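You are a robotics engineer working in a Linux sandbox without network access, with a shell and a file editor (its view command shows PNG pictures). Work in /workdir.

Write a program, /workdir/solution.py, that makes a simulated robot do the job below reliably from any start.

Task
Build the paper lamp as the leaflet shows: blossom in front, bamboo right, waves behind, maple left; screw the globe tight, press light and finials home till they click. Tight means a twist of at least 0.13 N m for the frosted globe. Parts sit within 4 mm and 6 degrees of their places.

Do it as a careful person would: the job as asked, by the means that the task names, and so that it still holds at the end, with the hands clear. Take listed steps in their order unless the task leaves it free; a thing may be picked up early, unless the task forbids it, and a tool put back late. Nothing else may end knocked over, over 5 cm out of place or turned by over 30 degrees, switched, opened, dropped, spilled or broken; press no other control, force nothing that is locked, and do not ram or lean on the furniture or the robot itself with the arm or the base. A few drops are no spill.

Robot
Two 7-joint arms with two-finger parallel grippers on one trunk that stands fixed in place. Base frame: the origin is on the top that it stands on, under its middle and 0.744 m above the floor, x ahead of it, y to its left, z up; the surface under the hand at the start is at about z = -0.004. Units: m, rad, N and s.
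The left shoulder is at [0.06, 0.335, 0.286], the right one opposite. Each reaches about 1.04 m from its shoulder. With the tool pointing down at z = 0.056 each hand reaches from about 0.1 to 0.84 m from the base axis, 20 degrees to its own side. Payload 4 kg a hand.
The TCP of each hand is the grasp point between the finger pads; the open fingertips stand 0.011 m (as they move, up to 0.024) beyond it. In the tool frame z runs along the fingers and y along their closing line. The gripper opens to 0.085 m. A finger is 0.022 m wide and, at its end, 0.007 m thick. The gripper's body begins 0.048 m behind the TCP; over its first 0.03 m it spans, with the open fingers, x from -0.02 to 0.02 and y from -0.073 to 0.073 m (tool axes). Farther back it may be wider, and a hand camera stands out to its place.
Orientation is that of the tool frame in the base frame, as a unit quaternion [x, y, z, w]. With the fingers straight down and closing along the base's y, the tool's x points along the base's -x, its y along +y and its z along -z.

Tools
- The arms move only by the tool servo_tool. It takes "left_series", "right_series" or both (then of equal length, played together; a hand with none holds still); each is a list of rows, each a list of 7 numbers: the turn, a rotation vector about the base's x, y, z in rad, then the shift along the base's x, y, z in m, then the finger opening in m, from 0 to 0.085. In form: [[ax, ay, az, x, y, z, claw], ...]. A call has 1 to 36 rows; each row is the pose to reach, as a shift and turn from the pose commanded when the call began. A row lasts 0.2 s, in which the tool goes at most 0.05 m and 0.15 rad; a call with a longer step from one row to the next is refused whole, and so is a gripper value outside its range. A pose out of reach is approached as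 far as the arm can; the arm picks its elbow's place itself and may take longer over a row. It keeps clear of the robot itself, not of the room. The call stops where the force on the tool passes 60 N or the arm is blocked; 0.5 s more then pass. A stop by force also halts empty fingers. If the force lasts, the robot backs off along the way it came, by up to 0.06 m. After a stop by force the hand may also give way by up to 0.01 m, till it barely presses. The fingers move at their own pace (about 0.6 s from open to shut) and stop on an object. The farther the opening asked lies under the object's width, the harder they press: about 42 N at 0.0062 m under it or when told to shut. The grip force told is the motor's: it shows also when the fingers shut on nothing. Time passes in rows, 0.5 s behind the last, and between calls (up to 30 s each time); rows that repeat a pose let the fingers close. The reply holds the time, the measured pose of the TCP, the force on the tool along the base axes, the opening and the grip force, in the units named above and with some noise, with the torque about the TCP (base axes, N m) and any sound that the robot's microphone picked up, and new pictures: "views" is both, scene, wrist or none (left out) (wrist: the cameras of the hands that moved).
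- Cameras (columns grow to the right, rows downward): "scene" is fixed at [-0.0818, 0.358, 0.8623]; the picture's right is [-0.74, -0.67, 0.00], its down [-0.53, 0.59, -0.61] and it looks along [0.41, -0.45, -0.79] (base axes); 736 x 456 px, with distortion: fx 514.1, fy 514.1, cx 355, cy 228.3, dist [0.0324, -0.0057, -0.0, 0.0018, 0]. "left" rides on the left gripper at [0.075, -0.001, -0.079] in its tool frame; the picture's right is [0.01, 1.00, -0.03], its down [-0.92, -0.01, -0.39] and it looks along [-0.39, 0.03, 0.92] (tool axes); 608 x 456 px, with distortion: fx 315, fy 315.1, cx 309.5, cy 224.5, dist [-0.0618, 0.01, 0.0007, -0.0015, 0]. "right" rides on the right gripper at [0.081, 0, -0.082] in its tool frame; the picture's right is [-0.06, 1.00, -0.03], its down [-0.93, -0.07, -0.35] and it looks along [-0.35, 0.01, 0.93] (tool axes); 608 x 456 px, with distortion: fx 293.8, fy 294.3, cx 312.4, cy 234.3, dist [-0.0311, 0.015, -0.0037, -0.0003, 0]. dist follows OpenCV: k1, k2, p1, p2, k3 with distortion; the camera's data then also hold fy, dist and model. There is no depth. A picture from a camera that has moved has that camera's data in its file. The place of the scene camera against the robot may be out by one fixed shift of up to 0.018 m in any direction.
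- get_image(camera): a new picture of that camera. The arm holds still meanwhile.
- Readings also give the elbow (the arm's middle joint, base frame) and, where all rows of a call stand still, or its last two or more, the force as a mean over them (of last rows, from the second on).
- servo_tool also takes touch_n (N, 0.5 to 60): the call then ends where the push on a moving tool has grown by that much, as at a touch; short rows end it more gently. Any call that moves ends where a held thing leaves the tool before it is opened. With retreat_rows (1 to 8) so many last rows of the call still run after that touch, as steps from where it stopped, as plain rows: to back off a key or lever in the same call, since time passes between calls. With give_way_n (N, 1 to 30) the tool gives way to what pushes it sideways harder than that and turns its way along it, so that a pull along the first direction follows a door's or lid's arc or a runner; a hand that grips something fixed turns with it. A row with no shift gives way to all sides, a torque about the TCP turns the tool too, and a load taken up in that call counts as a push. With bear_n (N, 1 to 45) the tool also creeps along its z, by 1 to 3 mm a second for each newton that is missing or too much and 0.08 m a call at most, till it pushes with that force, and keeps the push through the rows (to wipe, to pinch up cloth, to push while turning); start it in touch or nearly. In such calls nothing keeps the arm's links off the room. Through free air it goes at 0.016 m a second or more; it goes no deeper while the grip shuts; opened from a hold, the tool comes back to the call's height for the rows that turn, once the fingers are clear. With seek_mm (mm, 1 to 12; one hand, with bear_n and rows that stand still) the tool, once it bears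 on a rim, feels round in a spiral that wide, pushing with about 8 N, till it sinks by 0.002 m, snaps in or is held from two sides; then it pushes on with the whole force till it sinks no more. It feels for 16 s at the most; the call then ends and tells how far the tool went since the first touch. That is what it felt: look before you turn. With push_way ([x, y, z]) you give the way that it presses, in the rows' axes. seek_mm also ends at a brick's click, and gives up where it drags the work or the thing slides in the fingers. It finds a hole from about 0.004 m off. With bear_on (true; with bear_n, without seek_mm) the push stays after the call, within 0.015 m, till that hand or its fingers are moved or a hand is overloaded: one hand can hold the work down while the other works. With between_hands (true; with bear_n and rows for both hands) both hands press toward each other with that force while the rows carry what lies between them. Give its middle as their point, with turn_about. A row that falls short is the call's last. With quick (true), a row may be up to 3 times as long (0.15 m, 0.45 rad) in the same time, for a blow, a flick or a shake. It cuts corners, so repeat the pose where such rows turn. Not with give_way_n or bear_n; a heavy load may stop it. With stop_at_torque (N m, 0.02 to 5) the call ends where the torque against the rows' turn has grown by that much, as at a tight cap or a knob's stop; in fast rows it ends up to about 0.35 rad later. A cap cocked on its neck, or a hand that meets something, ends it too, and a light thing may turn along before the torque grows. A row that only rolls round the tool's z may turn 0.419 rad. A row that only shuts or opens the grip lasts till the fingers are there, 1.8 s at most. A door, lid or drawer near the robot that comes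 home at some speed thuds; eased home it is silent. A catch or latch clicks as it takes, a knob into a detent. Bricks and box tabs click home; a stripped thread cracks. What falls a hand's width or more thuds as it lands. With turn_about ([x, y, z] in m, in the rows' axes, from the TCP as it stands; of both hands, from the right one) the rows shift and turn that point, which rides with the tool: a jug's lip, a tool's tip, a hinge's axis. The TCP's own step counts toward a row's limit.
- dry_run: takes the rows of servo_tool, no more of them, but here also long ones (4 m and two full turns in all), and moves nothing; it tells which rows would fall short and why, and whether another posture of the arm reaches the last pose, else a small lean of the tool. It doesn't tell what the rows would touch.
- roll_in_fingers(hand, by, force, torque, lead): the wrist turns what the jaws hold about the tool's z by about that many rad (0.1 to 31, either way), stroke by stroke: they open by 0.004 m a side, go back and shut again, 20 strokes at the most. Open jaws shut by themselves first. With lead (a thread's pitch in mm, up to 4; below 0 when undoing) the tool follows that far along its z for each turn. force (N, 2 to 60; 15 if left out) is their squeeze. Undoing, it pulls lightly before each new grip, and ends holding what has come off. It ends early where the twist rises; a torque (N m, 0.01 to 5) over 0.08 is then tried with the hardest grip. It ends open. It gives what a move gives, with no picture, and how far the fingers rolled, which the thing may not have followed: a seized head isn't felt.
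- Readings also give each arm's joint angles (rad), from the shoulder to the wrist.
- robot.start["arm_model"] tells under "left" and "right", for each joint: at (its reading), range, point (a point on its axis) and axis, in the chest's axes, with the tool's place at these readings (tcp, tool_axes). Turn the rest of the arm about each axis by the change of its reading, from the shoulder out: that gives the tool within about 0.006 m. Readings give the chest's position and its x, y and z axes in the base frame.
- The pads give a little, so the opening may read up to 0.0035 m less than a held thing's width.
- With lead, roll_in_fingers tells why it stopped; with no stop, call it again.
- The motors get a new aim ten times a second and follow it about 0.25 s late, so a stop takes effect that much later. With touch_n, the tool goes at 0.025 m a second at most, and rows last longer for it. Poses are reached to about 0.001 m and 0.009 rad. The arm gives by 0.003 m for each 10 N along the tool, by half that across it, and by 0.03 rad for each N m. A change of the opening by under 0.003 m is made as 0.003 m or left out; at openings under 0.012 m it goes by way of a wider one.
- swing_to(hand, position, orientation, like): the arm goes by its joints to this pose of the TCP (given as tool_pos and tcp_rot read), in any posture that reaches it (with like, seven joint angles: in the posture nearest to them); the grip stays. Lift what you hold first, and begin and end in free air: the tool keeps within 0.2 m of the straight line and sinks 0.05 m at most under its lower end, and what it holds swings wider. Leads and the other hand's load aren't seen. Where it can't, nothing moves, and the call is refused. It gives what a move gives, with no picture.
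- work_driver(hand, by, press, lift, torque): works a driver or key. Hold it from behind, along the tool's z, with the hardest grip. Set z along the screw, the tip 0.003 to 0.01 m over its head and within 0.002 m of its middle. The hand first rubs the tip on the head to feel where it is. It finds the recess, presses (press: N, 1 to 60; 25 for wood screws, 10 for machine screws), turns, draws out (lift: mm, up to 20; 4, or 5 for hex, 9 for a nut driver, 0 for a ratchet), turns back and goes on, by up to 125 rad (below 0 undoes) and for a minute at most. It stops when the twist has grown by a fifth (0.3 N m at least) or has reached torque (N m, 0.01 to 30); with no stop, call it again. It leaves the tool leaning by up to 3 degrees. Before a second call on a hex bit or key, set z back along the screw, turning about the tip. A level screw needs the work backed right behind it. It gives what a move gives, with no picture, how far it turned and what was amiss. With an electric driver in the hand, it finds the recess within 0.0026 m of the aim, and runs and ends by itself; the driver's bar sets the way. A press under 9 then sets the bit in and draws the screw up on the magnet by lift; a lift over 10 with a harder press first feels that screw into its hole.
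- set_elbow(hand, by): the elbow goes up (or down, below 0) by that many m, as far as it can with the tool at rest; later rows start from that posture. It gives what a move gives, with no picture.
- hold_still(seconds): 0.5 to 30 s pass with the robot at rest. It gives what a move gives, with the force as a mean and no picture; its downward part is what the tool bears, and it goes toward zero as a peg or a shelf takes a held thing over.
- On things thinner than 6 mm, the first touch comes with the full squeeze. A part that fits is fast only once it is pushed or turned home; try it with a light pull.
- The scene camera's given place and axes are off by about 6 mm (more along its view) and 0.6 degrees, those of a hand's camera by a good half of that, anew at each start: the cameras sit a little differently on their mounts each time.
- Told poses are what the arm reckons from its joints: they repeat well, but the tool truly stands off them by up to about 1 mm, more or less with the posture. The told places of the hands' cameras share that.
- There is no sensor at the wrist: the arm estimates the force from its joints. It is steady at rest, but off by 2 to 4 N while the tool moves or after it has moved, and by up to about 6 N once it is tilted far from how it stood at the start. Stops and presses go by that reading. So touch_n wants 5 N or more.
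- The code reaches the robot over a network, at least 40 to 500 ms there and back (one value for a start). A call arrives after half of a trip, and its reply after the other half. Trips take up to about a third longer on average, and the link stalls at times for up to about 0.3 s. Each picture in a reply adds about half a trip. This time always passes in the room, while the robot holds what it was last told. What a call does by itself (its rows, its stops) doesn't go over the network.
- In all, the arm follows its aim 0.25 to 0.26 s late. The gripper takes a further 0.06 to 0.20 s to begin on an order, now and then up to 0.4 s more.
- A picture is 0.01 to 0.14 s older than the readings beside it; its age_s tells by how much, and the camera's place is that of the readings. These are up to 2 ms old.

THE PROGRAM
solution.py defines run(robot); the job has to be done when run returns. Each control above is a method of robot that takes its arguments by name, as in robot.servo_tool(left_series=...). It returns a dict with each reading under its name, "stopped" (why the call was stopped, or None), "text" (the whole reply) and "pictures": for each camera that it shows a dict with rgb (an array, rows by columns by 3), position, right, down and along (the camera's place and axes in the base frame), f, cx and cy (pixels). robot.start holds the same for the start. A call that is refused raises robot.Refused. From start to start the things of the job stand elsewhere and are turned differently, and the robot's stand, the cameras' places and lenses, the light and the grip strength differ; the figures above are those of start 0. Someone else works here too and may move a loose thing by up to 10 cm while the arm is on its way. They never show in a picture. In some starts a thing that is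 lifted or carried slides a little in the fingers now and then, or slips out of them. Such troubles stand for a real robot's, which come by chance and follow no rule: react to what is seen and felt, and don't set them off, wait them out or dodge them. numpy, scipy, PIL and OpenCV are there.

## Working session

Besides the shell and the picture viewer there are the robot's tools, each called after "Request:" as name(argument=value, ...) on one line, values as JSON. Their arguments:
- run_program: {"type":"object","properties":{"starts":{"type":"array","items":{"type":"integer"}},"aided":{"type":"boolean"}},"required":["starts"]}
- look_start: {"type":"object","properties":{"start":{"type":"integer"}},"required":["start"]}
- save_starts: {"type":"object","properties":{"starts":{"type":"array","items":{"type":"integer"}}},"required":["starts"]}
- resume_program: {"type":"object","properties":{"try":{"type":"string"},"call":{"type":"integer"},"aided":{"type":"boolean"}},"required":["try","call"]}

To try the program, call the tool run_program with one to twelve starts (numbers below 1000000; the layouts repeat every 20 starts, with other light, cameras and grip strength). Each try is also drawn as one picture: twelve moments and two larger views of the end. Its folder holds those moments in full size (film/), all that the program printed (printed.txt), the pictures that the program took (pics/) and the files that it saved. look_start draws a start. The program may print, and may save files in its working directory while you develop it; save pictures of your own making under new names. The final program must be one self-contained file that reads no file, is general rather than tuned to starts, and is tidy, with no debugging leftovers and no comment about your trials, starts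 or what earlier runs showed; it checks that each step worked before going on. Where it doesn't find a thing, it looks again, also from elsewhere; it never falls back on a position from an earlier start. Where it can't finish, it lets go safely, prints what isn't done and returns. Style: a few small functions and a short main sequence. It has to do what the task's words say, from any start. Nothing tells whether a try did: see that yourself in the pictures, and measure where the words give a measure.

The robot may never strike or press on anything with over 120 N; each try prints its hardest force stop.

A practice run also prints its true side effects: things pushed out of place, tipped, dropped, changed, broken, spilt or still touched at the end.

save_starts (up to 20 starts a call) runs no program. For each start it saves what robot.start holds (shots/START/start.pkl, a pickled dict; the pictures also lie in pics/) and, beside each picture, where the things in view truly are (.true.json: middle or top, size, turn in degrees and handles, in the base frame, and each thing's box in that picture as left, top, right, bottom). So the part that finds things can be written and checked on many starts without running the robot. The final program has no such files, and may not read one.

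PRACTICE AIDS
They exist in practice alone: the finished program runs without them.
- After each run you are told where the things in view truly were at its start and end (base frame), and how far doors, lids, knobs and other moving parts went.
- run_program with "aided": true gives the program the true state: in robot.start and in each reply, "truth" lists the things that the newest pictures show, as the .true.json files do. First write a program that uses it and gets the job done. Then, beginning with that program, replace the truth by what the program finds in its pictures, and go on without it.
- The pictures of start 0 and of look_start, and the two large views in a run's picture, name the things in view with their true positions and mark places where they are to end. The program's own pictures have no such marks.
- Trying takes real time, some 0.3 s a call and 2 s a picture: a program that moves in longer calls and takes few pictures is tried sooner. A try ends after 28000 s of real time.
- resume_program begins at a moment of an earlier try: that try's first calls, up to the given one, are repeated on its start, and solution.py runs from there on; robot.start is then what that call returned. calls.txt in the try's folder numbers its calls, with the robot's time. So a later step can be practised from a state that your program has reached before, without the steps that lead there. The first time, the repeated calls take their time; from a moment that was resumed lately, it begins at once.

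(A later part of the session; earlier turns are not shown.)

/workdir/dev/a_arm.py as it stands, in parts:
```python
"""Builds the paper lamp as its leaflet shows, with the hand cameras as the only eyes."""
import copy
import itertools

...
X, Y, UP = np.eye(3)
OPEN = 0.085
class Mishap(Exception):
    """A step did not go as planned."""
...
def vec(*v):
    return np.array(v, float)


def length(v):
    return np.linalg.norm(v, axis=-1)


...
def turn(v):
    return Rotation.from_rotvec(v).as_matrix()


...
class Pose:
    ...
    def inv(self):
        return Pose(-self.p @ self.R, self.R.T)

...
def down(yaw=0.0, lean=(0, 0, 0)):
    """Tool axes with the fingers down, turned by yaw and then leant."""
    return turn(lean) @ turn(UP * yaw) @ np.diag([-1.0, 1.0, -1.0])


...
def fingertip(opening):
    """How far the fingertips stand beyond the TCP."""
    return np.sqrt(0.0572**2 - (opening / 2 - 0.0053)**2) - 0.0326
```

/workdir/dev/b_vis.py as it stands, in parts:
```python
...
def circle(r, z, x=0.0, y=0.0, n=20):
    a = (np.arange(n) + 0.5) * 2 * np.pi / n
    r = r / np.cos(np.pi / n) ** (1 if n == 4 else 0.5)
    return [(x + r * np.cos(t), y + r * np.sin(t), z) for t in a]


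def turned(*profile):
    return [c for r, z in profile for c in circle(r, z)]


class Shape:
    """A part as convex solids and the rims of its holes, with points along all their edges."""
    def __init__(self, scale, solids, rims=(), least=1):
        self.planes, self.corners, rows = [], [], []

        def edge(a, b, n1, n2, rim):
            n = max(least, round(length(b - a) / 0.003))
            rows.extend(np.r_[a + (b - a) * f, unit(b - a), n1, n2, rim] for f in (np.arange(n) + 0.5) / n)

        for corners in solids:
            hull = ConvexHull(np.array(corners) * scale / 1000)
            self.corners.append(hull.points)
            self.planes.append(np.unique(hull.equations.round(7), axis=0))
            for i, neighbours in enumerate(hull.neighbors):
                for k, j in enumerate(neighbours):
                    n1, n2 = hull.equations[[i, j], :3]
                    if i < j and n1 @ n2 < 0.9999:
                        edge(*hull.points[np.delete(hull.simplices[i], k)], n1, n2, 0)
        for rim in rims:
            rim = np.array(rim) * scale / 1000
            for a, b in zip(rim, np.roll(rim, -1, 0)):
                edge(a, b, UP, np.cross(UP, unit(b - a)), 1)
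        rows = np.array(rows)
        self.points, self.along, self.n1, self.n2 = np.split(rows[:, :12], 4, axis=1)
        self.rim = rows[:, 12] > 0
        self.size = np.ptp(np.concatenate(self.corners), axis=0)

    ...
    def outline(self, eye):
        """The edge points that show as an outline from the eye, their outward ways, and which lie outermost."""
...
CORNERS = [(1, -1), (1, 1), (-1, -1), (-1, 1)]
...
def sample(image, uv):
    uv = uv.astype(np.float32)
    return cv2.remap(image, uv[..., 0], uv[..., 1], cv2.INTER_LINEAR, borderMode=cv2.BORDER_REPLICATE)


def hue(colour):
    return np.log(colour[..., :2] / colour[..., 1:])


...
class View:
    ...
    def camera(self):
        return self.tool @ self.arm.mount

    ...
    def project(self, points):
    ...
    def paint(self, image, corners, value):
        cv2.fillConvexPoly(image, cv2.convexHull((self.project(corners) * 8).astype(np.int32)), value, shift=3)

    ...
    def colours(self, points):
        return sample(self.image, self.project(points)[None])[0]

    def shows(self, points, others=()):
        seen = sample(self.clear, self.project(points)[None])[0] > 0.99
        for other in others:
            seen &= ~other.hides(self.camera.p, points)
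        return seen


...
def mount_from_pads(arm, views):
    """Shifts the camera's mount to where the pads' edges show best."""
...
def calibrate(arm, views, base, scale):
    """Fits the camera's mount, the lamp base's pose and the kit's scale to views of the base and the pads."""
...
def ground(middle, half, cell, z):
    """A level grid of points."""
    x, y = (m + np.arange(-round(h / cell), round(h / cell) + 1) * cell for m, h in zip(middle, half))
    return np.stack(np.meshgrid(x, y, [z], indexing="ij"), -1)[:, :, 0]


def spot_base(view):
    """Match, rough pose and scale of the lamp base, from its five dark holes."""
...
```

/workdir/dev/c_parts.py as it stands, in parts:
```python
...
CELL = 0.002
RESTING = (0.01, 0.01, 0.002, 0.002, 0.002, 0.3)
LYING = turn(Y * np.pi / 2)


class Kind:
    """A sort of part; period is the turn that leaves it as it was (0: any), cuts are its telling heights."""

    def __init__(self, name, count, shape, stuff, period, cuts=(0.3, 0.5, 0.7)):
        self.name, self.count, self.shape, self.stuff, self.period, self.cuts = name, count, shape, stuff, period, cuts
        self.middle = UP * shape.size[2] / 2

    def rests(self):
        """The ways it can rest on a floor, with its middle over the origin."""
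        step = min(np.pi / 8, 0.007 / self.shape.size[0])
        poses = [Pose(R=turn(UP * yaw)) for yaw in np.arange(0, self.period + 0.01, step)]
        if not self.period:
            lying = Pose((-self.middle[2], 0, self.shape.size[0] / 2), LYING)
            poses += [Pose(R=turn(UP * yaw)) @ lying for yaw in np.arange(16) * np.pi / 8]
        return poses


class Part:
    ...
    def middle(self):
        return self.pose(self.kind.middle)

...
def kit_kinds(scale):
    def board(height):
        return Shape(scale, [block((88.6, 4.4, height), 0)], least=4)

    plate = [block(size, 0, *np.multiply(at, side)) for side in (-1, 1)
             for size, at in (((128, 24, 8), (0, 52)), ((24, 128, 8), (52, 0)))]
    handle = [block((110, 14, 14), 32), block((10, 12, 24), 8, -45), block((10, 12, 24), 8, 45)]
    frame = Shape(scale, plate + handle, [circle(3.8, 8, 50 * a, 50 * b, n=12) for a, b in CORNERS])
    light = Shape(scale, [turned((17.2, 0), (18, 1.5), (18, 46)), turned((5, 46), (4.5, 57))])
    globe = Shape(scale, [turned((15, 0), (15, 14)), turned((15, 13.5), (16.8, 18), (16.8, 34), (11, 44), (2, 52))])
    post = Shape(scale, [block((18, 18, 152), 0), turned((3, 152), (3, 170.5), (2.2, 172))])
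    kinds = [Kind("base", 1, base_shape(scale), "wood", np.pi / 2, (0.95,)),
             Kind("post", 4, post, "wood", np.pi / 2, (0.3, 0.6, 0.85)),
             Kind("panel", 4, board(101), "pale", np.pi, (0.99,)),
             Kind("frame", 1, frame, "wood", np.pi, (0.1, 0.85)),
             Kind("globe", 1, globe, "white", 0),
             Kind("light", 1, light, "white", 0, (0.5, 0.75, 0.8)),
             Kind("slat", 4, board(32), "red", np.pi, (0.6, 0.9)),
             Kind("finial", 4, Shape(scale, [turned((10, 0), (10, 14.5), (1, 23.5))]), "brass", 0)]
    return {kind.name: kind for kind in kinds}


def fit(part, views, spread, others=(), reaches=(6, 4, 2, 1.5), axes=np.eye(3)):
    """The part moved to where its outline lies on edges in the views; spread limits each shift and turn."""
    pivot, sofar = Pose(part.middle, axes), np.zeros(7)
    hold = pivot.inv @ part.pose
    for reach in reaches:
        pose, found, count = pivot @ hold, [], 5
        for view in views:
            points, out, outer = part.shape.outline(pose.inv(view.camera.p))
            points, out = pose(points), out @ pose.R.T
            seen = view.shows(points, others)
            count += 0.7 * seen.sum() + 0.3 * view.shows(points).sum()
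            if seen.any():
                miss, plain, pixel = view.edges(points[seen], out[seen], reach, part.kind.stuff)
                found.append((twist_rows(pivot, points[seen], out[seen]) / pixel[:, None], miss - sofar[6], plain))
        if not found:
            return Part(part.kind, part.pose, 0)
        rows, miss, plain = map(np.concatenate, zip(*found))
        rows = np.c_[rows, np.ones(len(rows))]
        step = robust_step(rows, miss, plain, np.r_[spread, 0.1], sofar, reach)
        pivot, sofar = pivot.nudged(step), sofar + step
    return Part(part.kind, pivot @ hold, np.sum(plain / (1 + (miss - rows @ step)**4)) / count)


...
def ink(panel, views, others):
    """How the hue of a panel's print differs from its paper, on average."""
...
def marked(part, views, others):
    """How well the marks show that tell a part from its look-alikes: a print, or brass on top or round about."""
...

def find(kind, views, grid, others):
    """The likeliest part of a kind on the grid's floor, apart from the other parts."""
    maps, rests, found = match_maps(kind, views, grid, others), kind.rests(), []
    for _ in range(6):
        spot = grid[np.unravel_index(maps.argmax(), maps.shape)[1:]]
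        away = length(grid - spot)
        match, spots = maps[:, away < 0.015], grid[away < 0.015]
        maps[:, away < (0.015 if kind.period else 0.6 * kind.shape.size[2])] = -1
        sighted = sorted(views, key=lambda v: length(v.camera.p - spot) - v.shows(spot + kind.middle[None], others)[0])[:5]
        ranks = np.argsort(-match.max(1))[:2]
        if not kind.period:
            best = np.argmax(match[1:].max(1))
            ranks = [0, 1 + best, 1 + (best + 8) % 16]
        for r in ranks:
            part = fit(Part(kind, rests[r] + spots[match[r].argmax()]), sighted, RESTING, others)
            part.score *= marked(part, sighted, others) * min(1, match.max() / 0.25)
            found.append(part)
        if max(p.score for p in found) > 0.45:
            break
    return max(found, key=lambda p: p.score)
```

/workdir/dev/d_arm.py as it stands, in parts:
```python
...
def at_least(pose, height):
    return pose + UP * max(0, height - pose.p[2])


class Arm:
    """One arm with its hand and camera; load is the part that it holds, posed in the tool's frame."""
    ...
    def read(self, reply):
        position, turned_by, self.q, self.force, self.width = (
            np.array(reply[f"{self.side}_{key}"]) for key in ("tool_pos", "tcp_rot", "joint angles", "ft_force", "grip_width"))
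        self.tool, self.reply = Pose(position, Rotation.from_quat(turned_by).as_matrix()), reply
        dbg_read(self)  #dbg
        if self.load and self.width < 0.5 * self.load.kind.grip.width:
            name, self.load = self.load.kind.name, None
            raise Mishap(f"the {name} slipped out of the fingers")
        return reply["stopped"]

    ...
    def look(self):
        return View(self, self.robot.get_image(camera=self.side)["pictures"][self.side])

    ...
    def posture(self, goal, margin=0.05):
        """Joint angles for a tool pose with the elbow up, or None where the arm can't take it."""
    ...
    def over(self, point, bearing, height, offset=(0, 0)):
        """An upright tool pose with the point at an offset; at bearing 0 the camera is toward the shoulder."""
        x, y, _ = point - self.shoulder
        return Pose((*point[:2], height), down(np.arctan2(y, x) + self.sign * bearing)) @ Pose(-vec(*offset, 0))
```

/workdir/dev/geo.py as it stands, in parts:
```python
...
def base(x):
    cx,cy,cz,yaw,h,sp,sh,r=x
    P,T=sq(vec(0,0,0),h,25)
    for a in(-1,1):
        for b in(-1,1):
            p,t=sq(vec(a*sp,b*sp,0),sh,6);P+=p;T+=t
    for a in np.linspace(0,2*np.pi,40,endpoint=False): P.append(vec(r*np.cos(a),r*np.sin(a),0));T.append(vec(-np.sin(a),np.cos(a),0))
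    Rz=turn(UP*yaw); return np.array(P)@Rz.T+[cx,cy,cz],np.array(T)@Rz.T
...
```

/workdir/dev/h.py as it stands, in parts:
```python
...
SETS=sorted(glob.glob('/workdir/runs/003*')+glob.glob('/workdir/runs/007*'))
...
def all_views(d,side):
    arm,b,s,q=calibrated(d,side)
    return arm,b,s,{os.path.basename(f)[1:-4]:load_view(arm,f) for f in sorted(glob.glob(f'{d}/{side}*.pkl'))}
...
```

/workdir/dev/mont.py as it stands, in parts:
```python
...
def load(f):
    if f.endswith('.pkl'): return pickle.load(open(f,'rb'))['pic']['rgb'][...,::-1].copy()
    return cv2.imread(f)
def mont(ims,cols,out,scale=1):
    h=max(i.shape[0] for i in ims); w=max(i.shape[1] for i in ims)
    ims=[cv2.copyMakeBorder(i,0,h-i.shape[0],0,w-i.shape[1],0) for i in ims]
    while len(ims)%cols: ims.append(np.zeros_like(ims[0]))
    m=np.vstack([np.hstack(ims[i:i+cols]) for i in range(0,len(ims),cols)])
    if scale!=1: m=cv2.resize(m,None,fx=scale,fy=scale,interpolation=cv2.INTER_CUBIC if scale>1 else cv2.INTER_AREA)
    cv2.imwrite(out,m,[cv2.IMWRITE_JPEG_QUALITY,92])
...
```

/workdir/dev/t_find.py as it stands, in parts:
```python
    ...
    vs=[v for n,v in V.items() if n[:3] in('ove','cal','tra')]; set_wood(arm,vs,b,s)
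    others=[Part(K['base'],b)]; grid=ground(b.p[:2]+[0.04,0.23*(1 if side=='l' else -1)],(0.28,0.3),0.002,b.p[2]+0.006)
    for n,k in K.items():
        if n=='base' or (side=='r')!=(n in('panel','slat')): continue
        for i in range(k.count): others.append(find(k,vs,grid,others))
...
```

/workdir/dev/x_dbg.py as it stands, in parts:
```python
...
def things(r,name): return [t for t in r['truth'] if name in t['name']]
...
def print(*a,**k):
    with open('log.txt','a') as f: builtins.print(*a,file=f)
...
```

View /workdir/v/m.jpg

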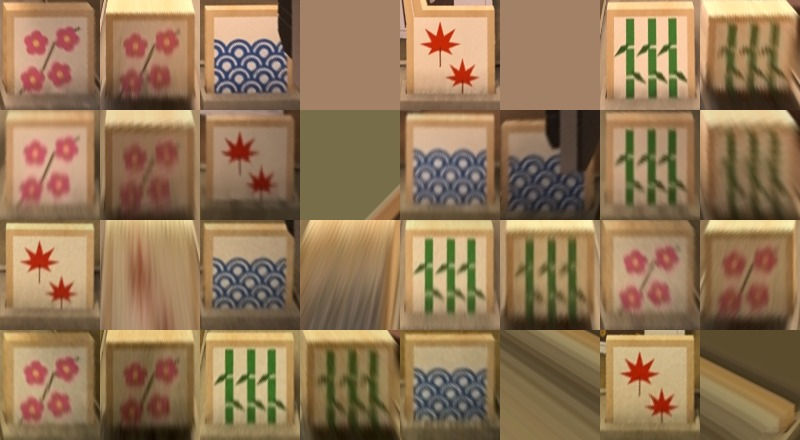

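```bash
cd /workdir && python3 - <<'EOF'
s=open('/workdir/dev/c_parts.py').read()
s=s.replace('''class Kind:
''','''# Where each part is gripped (mm): its width there, the height on it, and how far the fingertips may reach past.
GRIPS = {"light": (35.2, 37, [10]), "globe": (33.3, 26, [10]), "post": (17.8, 130, [14, 1]), "slat": (4.5, 27, [7]),
         "panel": (4.5, 93, [10]), "frame": (13.8, 39, [10]), "finial": (19.8, 10, [7, 4.5, 1.5])}


class Kind:
''')
s=s.replace('''        self.middle = UP * shape.size[2] / 2
''','''        self.middle = UP * shape.size[2] / 2
        width, height, depths = GRIPS.get(name, (0, 0, []))
        self.width, self.grip, self.depths = width * shape.scale / 1000, UP * height * shape.scale / 1000, vec(*depths) / 1000
''')
s=s.replace('''    kinds = [Kind("base", 1''','''    kinds = [Kind("pin", 0, Shape(scale, [turned((3, 0), (3, 18.5), (2.2, 20))]), "brass", 0),
             Kind("base", 0''')
open('/workdir/dev/c_parts.py','w').write(s)
s=open('/workdir/dev/b_vis.py').read()
s=s.replace("self.planes, self.corners, rows = [], [], []","self.scale, self.planes, self.corners, rows = scale, [], [], []")
open('/workdir/dev/b_vis.py','w').write(s)
s=open('/workdir/dev/d_arm.py').read()
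s=s.replace("kind.grip.width","kind.width")
open('/workdir/dev/d_arm.py','w').write(s)
EOF
cat > dev/e_bench.py <<'EOF'


# ---------------------------------------------------------------- what is where

TRAY = 0.006
INKS = {"blossom": -18, "bamboo": 125, "waves": -118, "maple": 13}


def cells(points):
    """Rows and columns of points in the maps of the bench."""
    i, j = np.moveaxis((points[..., :2] / CELL + (100.5, 400.5)).astype(int), -1, 0)
    return i.clip(0, 500), j.clip(0, 800)


def footprint(corners):
    return cv2.convexHull(np.int32(np.transpose(cells(corners)[::-1])))


class Bench:
    """The arms, the loose parts and the lamp as far as it is built."""

    def __init__(self, robot):
        self.arms = [Arm(robot, "left"), Arm(robot, "right")]
        self.loose, self.built, self.parked = [], {}, []
        self.base = self.scale = self.kinds = None
        self.grid = ground((0.3, 0), (0.5, 0.8), CELL, 0)
        self.grain = np.zeros((*self.grid.shape[:2], 2), np.float32)
        self.area = np.zeros(self.grid.shape[:2], np.uint8)

    def others(self, *parts):
        return [p for p in [self.base, *self.built.values(), *self.loose] if p not in parts]

    def mm(self, *v):
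        return vec(*v) * self.scale / 1000

    def clear_height(self, arm):
        """The TCP's height at which the hand and its load pass over everything."""
        top = max([0.19] + [part.pose(2 * part.kind.middle)[2] for part in self.built.values()])
        return top + 0.045 + (arm.load.kind.grip[2] if arm.load else 0)

    def park(self, arm):
        if arm not in self.parked:
            arm.travel(Pose((0.28, 0.56 * arm.sign, 0.38), down(1.5 * arm.sign)), 0.34)
            self.parked.append(arm)

    def travel(self, arm, goal):
        for other in self.arms:
            if other is not arm:
                self.park(other)
        self.parked = [other for other in self.parked if other is not arm]
        arm.travel(goal, self.clear_height(arm))

    def look_round(self, arm, point, height, stands):
        """Views of a point from the stands (bearing and offset) that the arm can reach."""
        arm.opening, views = OPEN, []
        for bearing, *offset in stands:
            pose = at_least(arm.over(point, bearing, height, offset), self.clear_height(arm))
            if arm.posture(pose) is not None:
                self.travel(arm, pose)
                views.append(arm.look())
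        return views

    def find_base(self, arm):
        """Finds the lamp base and calibrates the arm's camera on it."""
        for bearing, y in ((0.7, 0.05), (2.5, -0.1), (4.5, 0.2)):
            views = self.look_round(arm, vec(0.3, y * arm.sign, 0), 0.4, [(bearing, 0, 0)])
            match, pose, scale = spot_base(views[0])
            if match < 0.6:
                continue
            stands = [(0.8, 0.04, 0.12), (2.3, 0.04, -0.12), (3.9, 0.04, 0.12), (5.4, 0.04, -0.12)]
            views += self.look_round(arm, pose.p, 0.25, stands)
            told = arm.mount
            mount_from_pads(arm, views)
            pose, scale, quality = calibrate(arm, views, pose, scale)
            log("base", arm.side, match, pose.p, scale, quality)  #dbg
            if quality > 0.8:
                ring = pose(np.array(circle(0.033, 0.03)) * scale)
                arm.wood = np.median(hue(np.concatenate([view.colours(ring)[view.shows(ring)] for view in views])), 0)
                self.scale = self.scale or scale
                self.kinds = self.kinds or kit_kinds(scale)
                self.base = Part(self.kinds["base"], pose)
                return views
            arm.mount = told
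        raise Mishap("the lamp base was not found")

    def floor(self, middle, half):
        return ground(middle, half, CELL, self.base.pose.p[2] + TRAY * 0.8)

    def side_of(self, arm):
        return self.base.pose.p + (0.04, 0.23 * arm.sign, 0)

    def survey(self):
        """Looks over both sides of the base and notes the parts there, and where the top is plain."""
        for arm, names in zip(self.arms[::-1], (("panel", "slat"), ("post", "frame", "globe", "light", "finial"))):
            views = self.find_base(arm)
            views += self.look_round(arm, self.side_of(arm), 0.28, [(5.2, -0.02, 0), (3.1, -0.02, 0), (1.0, -0.02, 0)])
            for name in names:
                for _ in range(self.kinds[name].count):
                    self.notice(find(self.kinds[name], views, self.floor(self.side_of(arm), (0.28, 0.27)), self.others()), views)
            for view in views:
                self.note_grain(view)
        corners = np.concatenate([part.pose(part.shape.corners[0]) for part in self.others()])
        cv2.fillConvexPoly(self.area, footprint(corners), 1)

    def notice(self, part, views):
        log("notice", part.kind.name, part.middle, part.upright, part.score, dbg_err(part))  #dbg
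        if part.score > 0.17:
            part.ink = ink(part, views, self.others())
            self.loose.append(part)

    def note_grain(self, view):
        """Adds up how sharp the edges are that a view shows on the top: rims, holders and foreign things."""
        clear = view.clear.copy()
        for part in self.others():
            for corners in part.shape.corners:
                view.paint(clear, part.pose(corners), 0)
        clear = cv2.erode(clear, np.ones((7, 7)))
        sharp = np.minimum(cv2.morphologyEx(np.log(view.image[..., 1]), cv2.MORPH_GRADIENT, np.ones((3, 3))), 0.6)
        self.grain += sample(np.dstack([sharp * clear, clear]), view.project(self.grid + UP * (self.base.pose.p[2] + 2 * TRAY)))

    def heights(self, *left_out):
        """Maps of the heights that a hand must keep above, and of those that it had better keep above."""
        table = self.base.pose.p[2]
        hard = np.full(self.area.shape, table, np.float32)
        solids = [part.pose(corners) for part in self.others(*left_out) for corners in part.shape.corners]
        for corners in sorted(solids, key=lambda c: c[:, 2].max()):
            cv2.fillConvexPoly(hard, footprint(corners), corners[:, 2].max())
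        rough = self.grain[..., 0] > 0.22 * (self.grain[..., 1] + 0.1)
        abroad = cv2.distanceTransform(1 - self.area, cv2.DIST_L2, 5) * CELL
        soft = np.maximum(hard, table + np.maximum(0.02 * rough, np.clip(2.5 * (abroad - 0.05), 0, 0.27)))
        return hard, cv2.dilate(soft, np.ones((7, 7)))

    def free_spots(self, soft, room):
        """Places on the top with this much free room round them, the roomiest first."""
        free = cv2.distanceTransform(np.uint8(soft < self.base.pose.p[2] + 0.01), cv2.DIST_L2, 5) * CELL
        spots = []
        while free.max() > room and len(spots) < 10:
            spots.append(self.grid[np.unravel_index(free.argmax(), free.shape)])
            free[length(self.grid - spots[-1]) < 0.05] = 0
        return [spot + UP * (self.base.pose.p[2] + TRAY) for spot in spots]

    def refit(self, part, views, half):
        """The part where the views show it: as before, or else up to half away from there."""
        others = self.others(part)
        same = fit(part, views, RESTING, others)
        same.score *= 1.15 * marked(same, views, others)
        near = find(part.kind, views, self.floor(part.middle, [half + part.shape.size[0]] * 2), others)
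        log("refit", part.kind.name, same.score, (same.middle - part.middle) * 1000, near.score, (near.middle - part.middle) * 1000, near.upright, dbg_err(same))  #dbg
        return max(same, near, key=lambda p: p.score)

    def search(self, kind, near):
        """Looks for one more part of a kind: near a point first, then over both sides of the base."""
        own = min(self.arms, key=lambda arm: length(near - arm.shoulder))
        places = [(own, near, 0.16)] + [(arm, self.side_of(arm), 0.3) for arm in sorted(self.arms, key=lambda a: a is not own)]
        found = []
        for arm, point, half in places:
            views = self.look_round(arm, point, half, [(bearing, 0, 0) for bearing in (0.8, 2.4, 3.9, 5.5)])
            if views:
                found.append((find(kind, views, self.floor(point, (half, half)), self.others()), views))
                if found[-1][0].score > 0.3:
                    break
        self.notice(*max(found, key=lambda f: f[0].score))


# ---------------------------------------------------------------- choosing a grip

@functools.cache
def hand_points(opening, width):
    """Points on the hand and wrist, with a margin, while it closes from an opening to a width."""
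    gap, tip = 500 * opening, 1000 * fingertip(width)
    boxes = [((-12, 12), (500 * width + 3, gap + 8), (tip - 6, tip)), ((-12, 12), (gap, gap + 15), (tip - 42, tip - 5)),
             ((-17, 17), (gap, gap + 36), (tip - 58, tip - 39)), ((-21, 21), (gap, gap * 0.6 + 53), (-60, tip - 56)),
             ((-23, 23), (0, gap * 0.3 + 66), (-100, -46)), ((-40, 40), (0, 27), (-200, -100)), ((-27, 27), (0, 41), (-200, -100)),
             ((-59, -35), (0, 20), (-124, -81)), ((40, 105), (0, 25), (-125, -78)), ((35, 85), (0, 50), (-175, -138)),
             ((-50, 50), (0, 50), (-360, -200))]
    points = []
    for box in boxes:
        step = 3 if box[2][1] > 0 else 5 if box[2][1] > -150 else 12
        lattice = np.stack(np.meshgrid(*(np.linspace(a, b, int((b - a) / step) + 2) for a, b in box)), -1).reshape(-1, 3)
        points.append(lattice[np.isclose(lattice[:, :, None], box).any((1, 2)) & (lattice[:, 1] >= 0)])
    points = np.concatenate(points) / 1000
    return np.float32(np.r_[points, points * (1, -1, 1)])


def wide(kind):
    return kind.width + 0.012


def crowding(kind, tool, maps, floor):
    """How badly the hand would fit in at this pose."""
    points = tool(hand_points(wide(kind), kind.width))
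    at, z = cells(points), points[:, 2]
    hits = np.sum(z < np.maximum(maps[0][at], floor))
    return np.cbrt(np.sum(z < maps[1][at])) + (25 + hits) * (hits > 0)


def best_hold(bench, arm, kind, poses, grip, maps, most_lean):
    """Cost and choice among equivalent poses of a part, for one grip (the tool's pose in the part's frame)."""
    options = []
    for pose in poses:
        tool = pose @ grip
        lean = np.arccos(min(1, -tool.R[2, 2]))
        if lean < most_lean and abs(tool.R[2, 1]) < 0.3:
            floor = pose(kind.shape.corners[0])[:, 2].min() + 0.0003
            options.append((crowding(kind, tool, maps, floor) + 4 * lean + 8 * abs(tool.R[2, 1]), pose, tool))
    for cost, pose, tool in sorted(options, key=lambda o: o[0]):
        if cost < 100 and all(arm.posture(p, 0.08) is not None for p in (tool, at_least(tool, bench.clear_height(arm) + kind.grip[2]))):
            return cost, pose
    return np.inf, None


def spins(pose, step):
    return [pose @ Pose(R=turn(UP * yaw)) for yaw in np.arange(0, 6.28, step or np.pi / 12)]


def plan(bench, part, targets, most_lean, maps):
    """The cheapest way to carry a part to one of the target poses: cost, arm, grip, its pose now and its pose then."""
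    kind, starts, best = part.kind, [], (np.inf,)
    pose = part.pose
    if not kind.period and not part.upright:
        pose = pose @ Pose(R=turn(UP * np.arctan2(pose.R[2, 1], pose.R[2, 0])))
    for arm, angle, depth in itertools.product(bench.arms, np.radians(np.arange(-105, 106, 7.5)), kind.depths):
        grip = Pose(kind.grip, down(0, Y * angle)) @ Pose(UP * (depth - fingertip(kind.width)))
        if max(-(target.R @ grip.R)[2, 2] for target in targets) > np.cos(most_lean):
            cost, now = best_hold(bench, arm, kind, spins(pose, kind.period), grip, maps, 1.1)
            starts.append((cost + 400 * (kind.depths[0] - depth) + 4 * length(part.middle - arm.shoulder), arm, grip, now))
    for cost, arm, grip, now in sorted(starts, key=lambda s: s[0]):
        if cost < best[0]:
            more, then = best_hold(bench, arm, kind, targets, grip, maps, most_lean)
            if cost + more < best[0]:
                best = (cost + more, arm, grip, now, then)
    return best


def plan_next(bench, part, goal):
    """Whether the part can go straight to its goal, and the plan: to there, or else to a free spot for a new grip."""
    maps = bench.heights(part)
    direct = plan(bench, part, spins(goal, part.kind.period), MOST_LEAN[part.kind.name], maps)
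    if direct[0] < 25:
        return True, direct
    spots = bench.free_spots(maps[1], part.shape.size[0] / 2 + 0.003)
    ways = [(True, direct)]
    for rest, extra in ((Pose(), 5), (Pose((-part.kind.middle[2], 0, part.shape.size[0] / 2), LYING), 15)):
        if spots and min(way[1][0] for way in ways) > 25:
            cost, *how = plan(bench, part, [p @ rest for spot in spots for p in spins(Pose(spot), np.pi / 6)], 1.1, maps)
            ways.append((False, (cost + extra, *how)))
    final, best = min(ways, key=lambda way: way[1][0])
    if best[0] == np.inf:
        raise Mishap(f"no hand can get at the {part.kind.name}")
    return final, best


MOST_LEAN = {"light": 0.3, "globe": 0.05, "post": 0.3, "slat": 0.15, "panel": 0.3, "frame": 0.3, "finial": 0.3}
EOF
sed -i 's/^import itertools/import functools\nimport itertools/' dev/a_arm.py
cat > dev/t_plan.py <<'EOF'
exec(open('/workdir/dev/h.py').read())
cv2.setNumThreads(1)
log=lambda *a:0; dbg_read=log; dbg_err=log
class Rb: start=pickle.load(open('/workdir/shots/0/start.pkl','rb'))
ims=[]
for d in SETS[int(sys.argv[1])::int(sys.argv[2])]:
    B=Bench(Rb); VS=[]
    for side in 'lr':
        arm,b,s,V=all_views(d,side); B.kinds=kit_kinds(s); B.scale=s; B.base=Part(B.kinds['base'],b)
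        B.loose+=[Part(B.kinds[k],Pose(p,R)) for k,p,R in pickle.load(open(f'{d}/{side}_found.cache','rb')) if k!='base']
        VS+=[v for n,v in V.items() if n[:3] in('ove','cal','tra')]
    for v in VS: B.note_grain(v)
    cv2.fillConvexPoly(B.area, footprint(np.concatenate([part.pose(part.shape.corners[0]) for part in B.others()])), 1)
    hard,soft=B.heights(); im=np.dstack([np.clip(B.grain[...,0]/(B.grain[...,1]+.1)*600,0,255),np.clip((soft-b.p[2]),0,1)**.5*400,np.clip((hard-b.p[2]),0,1)**.5*560]).astype(np.uint8)
    for sp in B.free_spots(soft,0.02): cv2.circle(im,tuple(map(int,cells(sp)[::-1])),4,(255,255,255))
    ims.append(cv2.resize(im[120:420,150:650][::-1,::-1],None,fx=.85,fy=.85,interpolation=cv2.INTER_AREA))
    out=d[-3:]; t0=time.time()
    for name,goals in (('light',[(0,0,10,0)]),('globe',[(0,0,56,0)]),('post',[(50*x,50*y,10,0) for x,y in CORNERS]),('slat',[(-50,0,65,1),(0,-50,65,0),(50,0,65,1),(0,50,65,0)]),('panel',[(-50,0,62,1),(0,-50,62,0),(50,0,62,1),(0,50,62,0)]),('frame',[(0,0,163,1)]),('finial',[(50*x,50*y,171,0) for x,y in CORNERS])):
        out+=' '+name[:3]
        for g,p in zip(goals,[p for p in B.loose if p.kind.name==name]):
            goal=b@Pose(B.mm(*g[:3]),turn(UP*g[3]*np.pi/2)); out+=' '
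            for _ in range(3):
                try: final,(c,arm,grip,now,then)=plan_next(B,p,goal)
                except Mishap: out+='XXX'; break
                out+=f"{arm.side[0]}{np.degrees(np.arccos(min(1,-(now@grip).R[2,2]))):.0f}:{c:.0f}"; p.pose=then
                if final: break
                out+='>'
            B.loose.remove(p); B.built[id(p)]=p
    print(out,f'{time.time()-t0:.0f}s',flush=True)
mont(ims,3,f'/workdir/v/m{sys.argv[1]}.jpg')
EOF
export OMP_NUM_THREADS=1 OPENBLAS_NUM_THREADS=1; sed -i "s/if n=='base' or/if n in('base','pin') or/; s/(0.28,0.3)/(0.28,0.27)/" dev/t_find.py; (python3 dev/t_find.py 0 2; python3 dev/t_plan.py 0 2) > /tmp/a.txt 2>&1 & (python3 dev/t_find.py 1 2; python3 dev/t_plan.py 1 2) > /tmp/b.txt 2>&1; wait; cat /tmp/a.txt /tmp/b.txt | sed -E 's/^(...) pos .*( fin [^ ]*) e.*(sla .*)$/\1\2 \3/'
```

```text
rt0 fin .41/.04 sla .42/.02 e4.1 17s
rt2 fin .52L/.03 sla .39/.31 e2.3 16s
101 fin .41/.34 sla .46/.13 e1.1 15s
104 fin .53/.17 sla .40/.13 e3.5 16s
106 fin .25/.01 sla .38/.20 e4.7 15s
108 fin .55/.02 sla .27/.14 e5.3 16s
110 fin .49/.00 sla .34/.15 e7.4 16s
113 fin .47/.01 sla .42/.27 e6.6 16s
rt0 lig l8:2 glo r0:3 pos l0:2 l0:2 l0:2 l0:2 sla l0:3 r0:2 r0:2 r0:53 pan r0:2 r0:2 r0:2 r0:2 fra l0:2 fin r0:6 r0:7 l0:6 r0:8 2s
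rt2 lig l30:65>r0:2 glo r0:23>r0:17>r0:17> pos l0:2 l0:2 l0:2 l0:2 sla l0:5 XXX l0:3 r7:55 pan r0:2 r0:2 r0:2 r0:2 fra l0:2 fin r0:23>r0:17>r0:17> l0:7 l0:8 r0:6 7s
101 lig l15:3 glo r7:26>l0:17>l0:17> pos l0:2 l0:2 l0:2 l0:2 sla r0:2 r0:61 r0:66 r0:2 pan r0:2 r0:2 r0:2 r0:2 fra l0:2 fin r0:3 l0:7 r7:4 r8:11 4s
104 lig l7:2 glo l30:19>r0:2 pos l0:2 l0:2 l0:2 l0:2 sla l7:9>r0:2 l8:9>r0:2 l0:6 l0:3 pan r0:1 r0:2 r0:2 r0:2 fra l0:2 fin r0:6 r0:2 l8:8 r0:6 3s
106 lig l0:22>l0:17>l0:17> glo r0:25>r0:17>r0:17> pos l0:2 l0:2 l0:2 l0:2 sla r0:52 l0:3 r0:52 l0:2 pan r0:2 r0:2 r0:2 r0:2 fra l0:2 fin l0:6 l0:7 l7:6 l0:10 5s
108 lig l0:2 glo XXX pos r0:2 r0:2 r0:2 r0:2 sla r0:2 l30:61>r0:2 r0:5 r22:14>r0:2 pan r0:2 r0:2 r0:2 r0:2 fra l0:2 fin r0:5 l0:7 l0:5 r0:5 2s
110 lig r0:23>r0:17>r0:17> glo r0:2 pos l0:2 l0:2 l0:2 l0:2 sla r0:32 l0:34 r0:36 r0:36 pan r0:2 r0:2 r0:2 r0:2 fra l0:2 fin l0:8 r0:9 l0:6 r0:7 3s
113 lig l30:22>l0:2 glo r38:21>l0:2 pos l0:2 l0:2 l0:2 l0:2 sla l0:2 l0:2 r0:51 r0:2 pan r0:2 r0:2 r0:2 r0:2 fra l0:2 fin l7:8 l0:6 r0:6 l0:3 3s
rt1 fin .46/.24 sla .40/.02 e2.6 17s
rt3 fin .47/.00 sla .35/.13 e3.8 18s
102 fin .47L/.05 sla .46/.28 e5.7 14s
105 fin .44/.01 sla .31/.16 e5.2 17s
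107 fin .41L/.01 sla .42/.18 e1.3 16s
109 fin .59/.00 sla .33/.23 e7.8 16s
111 fin .24/.00 sla .39/.10 e1.1 18s
114 fin .29/.02 sla .40/.12 e1.9 18s
rt1 lig l15:3 glo r15:52>l0:17>l0:17> pos l0:2 l0:2 l0:2 l0:2 sla r8:71 r0:2 r7:53 r0:2 pan r0:2 r0:2 r0:2 r0:2 fra l0:2 fin r8:11 r0:5 l0:7 r0:7 3s
rt3 lig l0:22>r0:17>r0:17> glo l38:18>r0:2 pos l0:2 l0:2 l0:2 l0:2 sla XXX r7:33 l0:3 r0:2 pan r0:2 r0:2 r0:2 r0:2 fra l0:2 fin l7:5 l0:5 l7:7 l0:7 4s
102 lig l30:73>r0:2 glo r0:23>r0:17>r0:17> pos l0:2 l0:2 l0:2 l0:2 sla XXX r0:58 l0:8 l0:3 pan r0:2 r0:2 r0:2 r0:2 fra l0:2 fin r0:24>r0:17>r0:17> l0:7 l0:8 r0:5 7s
105 lig l8:2 glo l7:25>r0:17>r0:17> pos l0:4 l0:2 l0:2 l0:2 sla r8:3 r0:5 r0:4 l8:4 pan r0:2 r0:2 r0:2 r0:2 fra l0:2 fin r0:9 r0:2 l7:6 r0:6 4s
107 lig r15:62>r37:21>l0:2 glo l0:1 pos l0:2 l0:2 l0:2 l0:2 sla l0:81 r7:5 r60:32>r0:4 r7:5 pan r0:2 r0:2 r0:2 r0:2 fra l0:2 fin l0:8 r0:8 l0:2 r0:24>r0:17>r0:17> 7s
109 lig l0:2 glo l0:23>r0:17>r0:17> pos l0:2 l0:2 l0:2 l0:2 sla r45:98>r0:2 l15:10>r0:2 l0:73 l0:7 pan r0:2 r0:2 r0:1 r8:2 fra l0:2 fin l0:6 l0:7 l0:6 l7:9 4s
111 lig l0:2 glo l0:23>r0:17>r0:17> pos r0:2 r0:2 l0:2 l0:2 sla r22:9>l0:2 l30:50>l0:2 r0:2 r0:2 pan r0:2 r0:2 r0:2 r0:2 fra l0:2 fin l0:2 r0:9 r0:6 l0:7 4s
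114 lig l15:3 glo r0:24>r0:17>r0:17> pos l0:2 l0:1 l0:2 l0:1 sla r0:52 l0:3 r0:52 r0:2 pan r0:2 r0:2 r0:2 r0:2 fra l0:2 fin l7:8 r8:11 l0:9 r0:2 4s
```

View /workdir/v/m0.jpg

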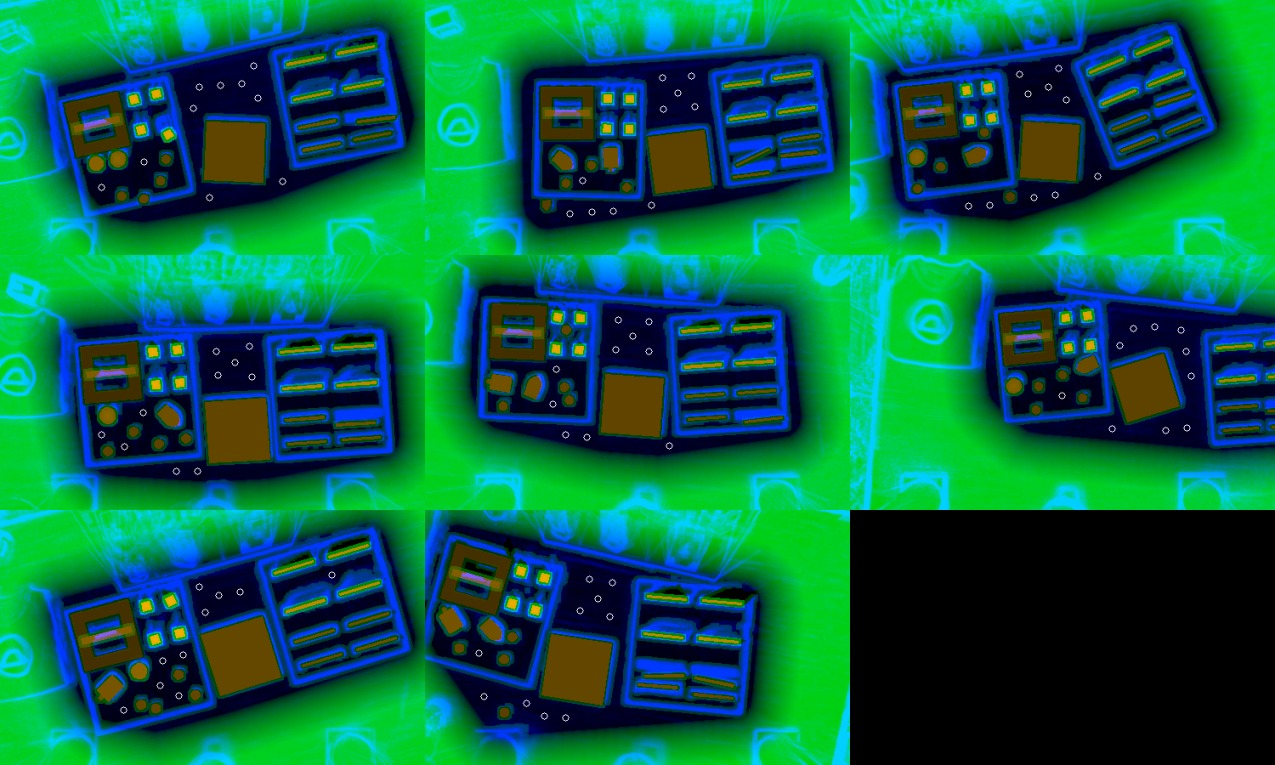

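```bash
cd /workdir && python3 - <<'EOF'
s=open('/workdir/dev/c_parts.py').read()
s=s.replace("reaches=(6, 4, 2, 1.5), axes=np.eye(3)):","reaches=(6, 4, 2, 1.5), lowest=-1):").replace("Pose(part.middle, axes)","Pose(part.middle)")
s=s.replace('''            points, out, outer = part.shape.outline(pose.inv(view.camera.p))
            points, out = pose(points), out @ pose.R.T
''','''            points, out, _ = part.shape.outline(pose.inv(view.camera.p))
            points, out = pose(points[points[:, 2] > lowest]), out[points[:, 2] > lowest] @ pose.R.T
            if not len(points):
                continue
''')
s=s.replace("RESTING = (0.01, 0.01, 0.002, 0.002, 0.002, 0.3)\n","")
s=s.replace('''def find(kind''','''def settle(part, views, others):
    """Fits a part that rests on the top, perhaps with its foot in a holder."""
    name = part.kind.name
    height, tilt = 0.002 if name == "finial" else 0.0003, 0.005 if name in ("panel", "finial") else 0.001
    in_holder = part.upright and name in ("post", "slat", "panel")
    part = fit(part, views, (0.01, 0.01, height, tilt, tilt, 0.3), others, lowest=0.016 if in_holder else -1)
    part.score *= marked(part, views, others)
    return part


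def find(kind''')
s=s.replace('''        for r in ranks:
            part = fit(Part(kind, rests[r] + spots[match[r].argmax()]), sighted, RESTING, others)
            part.score *= marked(part, sighted, others) * min(1, match.max() / 0.25)
            found.append(part)
''','''        for r in ranks:
            found.append(settle(Part(kind, rests[r] + spots[match[r].argmax()]), sighted, others))
            found[-1].score *= np.clip(match.max() / 0.25, 0, 1)
''')
open('/workdir/dev/c_parts.py','w').write(s)

s=open('/workdir/dev/e_bench.py').read()
s=s.replace('''        same = fit(part, views, RESTING, others)
        same.score *= 1.15 * marked(same, views, others)
''','''        same = settle(part, views, others)
''').replace("return max(same, near, key=lambda p: p.score)","return near if near.score > 1.15 * same.score else same")
s=s[:s.index('def wide(kind)')]+'''SLACK = 0.012
MOST_LEAN = {"light": 0.3, "globe": 0.05, "post": 0.3, "slat": 0.15, "panel": 0.3, "frame": 0.3, "finial": 0.3}
Grip = collections.namedtuple("Grip", "tool width cost")
Plan = collections.namedtuple("Plan", "cost arm grip start end", defaults=[np.inf] + [None] * 4)


def grips(kind):
    """Tool poses in a part's frame: across it at many angles, and a round part also end to end."""
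    for angle, depth in itertools.product(np.radians(np.arange(-105, 106, 7.5)), kind.depths):
        tool = Pose(kind.grip, down(0, Y * angle)) @ Pose(UP * (depth - fingertip(kind.width)))
        yield Grip(tool, kind.width, 400 * (kind.depths[0] - depth))
    if not kind.period:
        width = kind.shape.size[2]
        yield Grip(Pose(kind.middle, down(0, X * np.pi / 2)) @ Pose(UP * (0.007 - fingertip(width))), width, 6)


def crowding(tool, width, maps, floor):
    """How badly the hand would fit in at this pose."""
    points = tool(hand_points(width + SLACK, width))
    at, z = cells(points), points[:, 2]
    hits = np.sum(z < np.maximum(maps[0][at], floor))
    return np.cbrt(np.sum(z < maps[1][at])) + (25 + hits) * (hits > 0)


def best_hold(bench, arm, kind, poses, grip, maps, most_lean=1.1):
    """The least cost of a grip on a part in any of these poses, and that pose."""
    options, height = [], bench.clear_height(arm) + kind.grip[2]
    for pose in poses:
        tool = pose @ grip.tool
        lean, roll = np.arccos(np.clip(-tool.R[2, 2], -1, 1)), abs(tool.R[2, 1])
        if lean < most_lean and roll < 0.3:
            floor = pose(np.concatenate(kind.shape.corners))[:, 2].min() + 0.0003
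            options.append((crowding(tool, grip.width, maps, floor) + 4 * lean + 8 * roll, pose, tool))
    for cost, pose, tool in sorted(options, key=lambda option: option[0]):
        if cost < 150 and all(arm.posture(p, 0.08) is not None for p in (tool, at_least(tool, height))):
            return cost, pose
    return np.inf, None


def spins(pose, step):
    return [pose @ Pose(R=turn(UP * yaw)) for yaw in np.arange(0, 6.28, step or np.pi / 12)]


def plan(bench, part, targets, maps, most_lean=1.1):
    """The cheapest way to carry a part to one of the target poses in one grip."""
    kind, pose, starts, best = part.kind, part.pose, [], Plan()
    if not kind.period and not part.upright:
        pose = pose @ Pose(R=turn(UP * np.arctan2(pose.R[2, 1], pose.R[2, 0])))
    for arm, grip in itertools.product(bench.arms, grips(kind)):
        if max(-target.R[2] @ grip.tool.R[:, 2] for target in targets) > np.cos(most_lean):
            cost, start = best_hold(bench, arm, kind, spins(pose, kind.period), grip, maps)
            starts.append(Plan(cost + grip.cost + 4 * length(part.middle - arm.shoulder), arm, grip, start))
    for way in sorted(starts, key=lambda way: way.cost):
        if way.cost < best.cost:
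            more, end = best_hold(bench, way.arm, kind, targets, way.grip, maps, most_lean)
            if way.cost + more < best.cost:
                best = way._replace(cost=way.cost + more, end=end)
    return best


def plan_next(bench, part, goal):
    """The next carry: straight to the goal, or else to a free spot where the part can be gripped anew."""
    kind, maps = part.kind, bench.heights(part)
    ways = [plan(bench, part, spins(goal, kind.period), maps, MOST_LEAN[kind.name])]
    standing = [pose for spot in bench.free_spots(maps[1], kind.shape.size[0] / 2) for pose in spins(Pose(spot), np.pi / 8)]
    if ways[0].cost > 20 and standing:
        way = plan(bench, part, standing, maps)
        ways.append(way._replace(cost=way.cost + 5))
        if way.cost > 30 and not part.upright:
            lying = [pose @ Pose((-kind.middle[2], 0, kind.width / 2), LYING) for pose in standing]
            slant = min(grips(kind), key=lambda grip: abs(grip.tool.R[0, 2] - 0.5) + abs(grip.tool.R[2, 2] + 0.87) - 1e-3 * grip.cost)
            more, target = min((best_hold(bench, arm, kind, lying, slant, maps) for arm in bench.arms), key=lambda hold: hold[0])
            if target is not None:
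                way = plan(bench, part, spins(target, np.pi / 2), maps)
                ways.append(way._replace(cost=way.cost + more + 15))
    return min(ways, key=lambda way: way.cost)
'''
open('/workdir/dev/e_bench.py','w').write(s)
s=open('/workdir/dev/t_plan.py').read()
s=s.replace('''                try: final,(c,arm,grip,now,then)=plan_next(B,p,goal)
                except Mishap: out+='XXX'; break
''','''                c,arm,grip,now,then=plan_next(B,p,goal)
                if arm is None: out+='XXX'; break
                final=length(then.p-goal.p)<1e-6; out+='E'*(grip.cost==6); grip=grip.tool
''').replace(",65,",",100,").replace(",62,",",70,")
open('/workdir/dev/t_plan.py','w').write(s)
EOF
sed -i 's/^import copy/import collections\nimport copy/' dev/a_arm.py
export OMP_NUM_THREADS=1 OPENBLAS_NUM_THREADS=1; (python3 dev/t_find.py 0 2; python3 dev/t_plan.py 0 2) > /tmp/a.txt 2>&1 & (python3 dev/t_find.py 1 2; python3 dev/t_plan.py 1 2) > /tmp/b.txt 2>&1; wait; cat /tmp/a.txt /tmp/b.txt | sed -E 's/^(...) pos .*( fin [^ ]*) e.*(sla .*)$/\1\2 \3/; s/ pos .* sla/ sla/; s/ pan .* fin/ fin/'
```

```text
rt0 fin .39/.04 sla .56/.03 e1.0 15s
rt2 fin .52L/.02 sla .50/.37 e1.4 13s
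101 fin .42/.34 sla .52/.17 e1.1 13s
104 fin .54/.17 sla .51/.21 e2.8 13s
106 fin .24/.01 sla .45/.27 e1.7 14s
108 fin .54/.02 sla .37/.35 e19.0 13s
110 fin .49/.00 sla .54/.19 e.9 13s
113 fin .48/.01 sla .54/.29 e2.6 15s
Traceback (most recent call last):
  File "/workdir/dev/t_plan.py", line 25, in <module>
    final=length(then.p-goal.p)<1e-6; out+='E'*(grip.cost==6); grip=grip.tool
                                           ~~~^^~~~~~~~~~~~~~
TypeError: can't multiply sequence by non-int of type 'numpy.bool'
rt1 fin .46/.23 sla .45/.06 e2.5 14s
rt3 fin .47/.00 sla .45/.21 e1.0 14s
102 fin .46L/.04 sla .48/.33 e1.4 13s
105 fin .44/.01 sla .42/.27 e1.5 15s
107 fin .42/.01 sla .61/.09 e.7 14s
109 fin .58/.00 sla .37/.28 e1.3 13s
111 fin .24/.00 sla .52/.13 e.7 16s
114 fin .29/.02 sla .55/.16 e1.4 17s
Traceback (most recent call last):
  File "/workdir/dev/t_plan.py", line 25, in <module>
    final=length(then.p-goal.p)<1e-6; out+='E'*(grip.cost==6); grip=grip.tool
                                           ~~~^^~~~~~~~~~~~~~
TypeError: can't multiply sequence by non-int of type 'numpy.bool'
```

```bash
cd /workdir && sed -i "s/'E'\*(grip.cost==6)/'E'*int(grip.cost==6)/" dev/t_plan.py && sed -i 's|np.clip(match.max() / 0.25, 0, 1)|np.clip(match.max() / (0.45 if kind.name == "slat" else 0.25), 0, 1)|' dev/c_parts.py
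export OMP_NUM_THREADS=1 OPENBLAS_NUM_THREADS=1; (python3 dev/t_find.py 0 2; python3 dev/t_plan.py 0 2) > /tmp/a.txt 2>&1 & (python3 dev/t_find.py 1 2; python3 dev/t_plan.py 1 2) > /tmp/b.txt 2>&1; wait; cat /tmp/a.txt /tmp/b.txt | sed -E 's/^(...) pos .*( fin [^ ]*) e.*(sla .*)$/\1 \3/; s/ pos .* sla/ sla/; s/ pan .* fin/ fin/'
```

```text
rt0 sla .56/.01 e1.0 16s
rt2 sla .46/.21 e1.4 14s
101 sla .49/.09 e1.1 14s
104 sla .50/.11 e2.8 14s
106 sla .43/.15 e1.7 16s
108 sla .29/.09 e2.5 15s
110 sla .54/.11 e.9 15s
113 sla .44/.16 e2.6 15s
rt0 lig l8:2 glo r0:3 sla l0:3 r0:2 r0:2 r7:61 fin r0:6 r0:7 l0:6 r0:8 4s
rt2 lig l30:67>r0:2 glo l38:18>r0:2 sla l0:5 r22:10>r0:2 r7:55 l0:3 fin r38:78>r0:2 l0:7 l0:8 r0:6 6s
101 lig l15:3 glo Er30:40>l60:15>l0:2 sla r0:2 r8:55 r53:65>l0:2 r0:2 fin r0:3 l0:7 r7:4 r8:11 5s
104 lig l8:2 glo l45:18>r0:3 sla l7:4 l8:4 l0:6 l0:3 fin r0:6 r0:2 l8:8 r0:6 4s
106 lig l30:26>l0:2 glo r0:30>r60:14>l0:2 sla r8:60 l0:3 r7:60 l0:2 fin l0:6 l0:7 l7:6 l0:10 5s
108 lig l0:2 glo Er30:74>r37:13>r0:2 sla r0:2 l37:59>r0:2 r0:2 r22:9>r0:2 fin r0:5 l0:7 l0:5 r0:5 5s
110 lig r0:37>r45:16>r0:2 glo r0:2 sla r0:2 l0:3 r0:5 r0:6 fin l0:8 r0:9 l0:6 r0:7 4s
113 lig l37:24>l0:2 glo r45:21>l0:2 sla r7:4 r0:61 r0:2 l0:2 fin l7:8 l0:6 r0:5 l7:3 4s
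rt1 sla .45/.03 e2.5 15s
rt3 sla .45/.12 e1.0 15s
102 sla .48/.18 e1.4 14s
105 sla .34/.15 e1.5 17s
107 sla .53/.05 e.7 16s
109 sla .32/.16 e1.3 16s
111 sla .31/.07 e.7 18s
114 sla .55/.09 e1.4 16s
rt1 lig l15:3 glo Er30:43>l60:15>l0:2 sla r0:2 r60:66>l0:2 r7:59 r0:2 fin r8:11 r0:5 l0:7 r0:7 5s
rt3 lig l8:28>r30:14>r0:2 glo l38:18>r0:2 sla r0:2 r7:3 l15:10>r0:2 l0:3 fin l7:5 l0:5 l7:7 l0:7 6s
102 lig l30:74>r0:2 glo l30:18>r0:2 sla r15:8>r0:2 r0:58 l0:5 l0:3 fin r37:78>r0:2 l0:7 l0:8 r0:5 6s
105 lig l7:2 glo l7:35>l30:13>l0:2 sla r0:3 r0:2 r0:5 l7:4 fin r0:9 r0:2 l7:6 r0:6 5s
107 lig Er0:32>r30:13>r0:2 glo l0:1 sla r0:75 r0:2 r60:32>r0:2 r7:3 fin l0:8 r0:8 l0:2 r0:8 5s
109 lig l0:2 glo r30:22>r0:2 sla r45:96>r0:2 l15:10>r0:2 l0:59 l0:3 fin l0:6 l0:7 l0:6 l7:9 4s
111 lig l0:2 glo l0:28>r30:13>l0:3 sla r23:9>r7:3 l30:50>l0:2 r0:2 r0:2 fin l0:2 r0:8 r0:6 l0:6 5s
114 lig l15:3 glo l45:19>l0:2 sla r0:52 r0:52 l0:3 r0:2 fin l7:8 r8:11 l0:9 r0:2 4s
```

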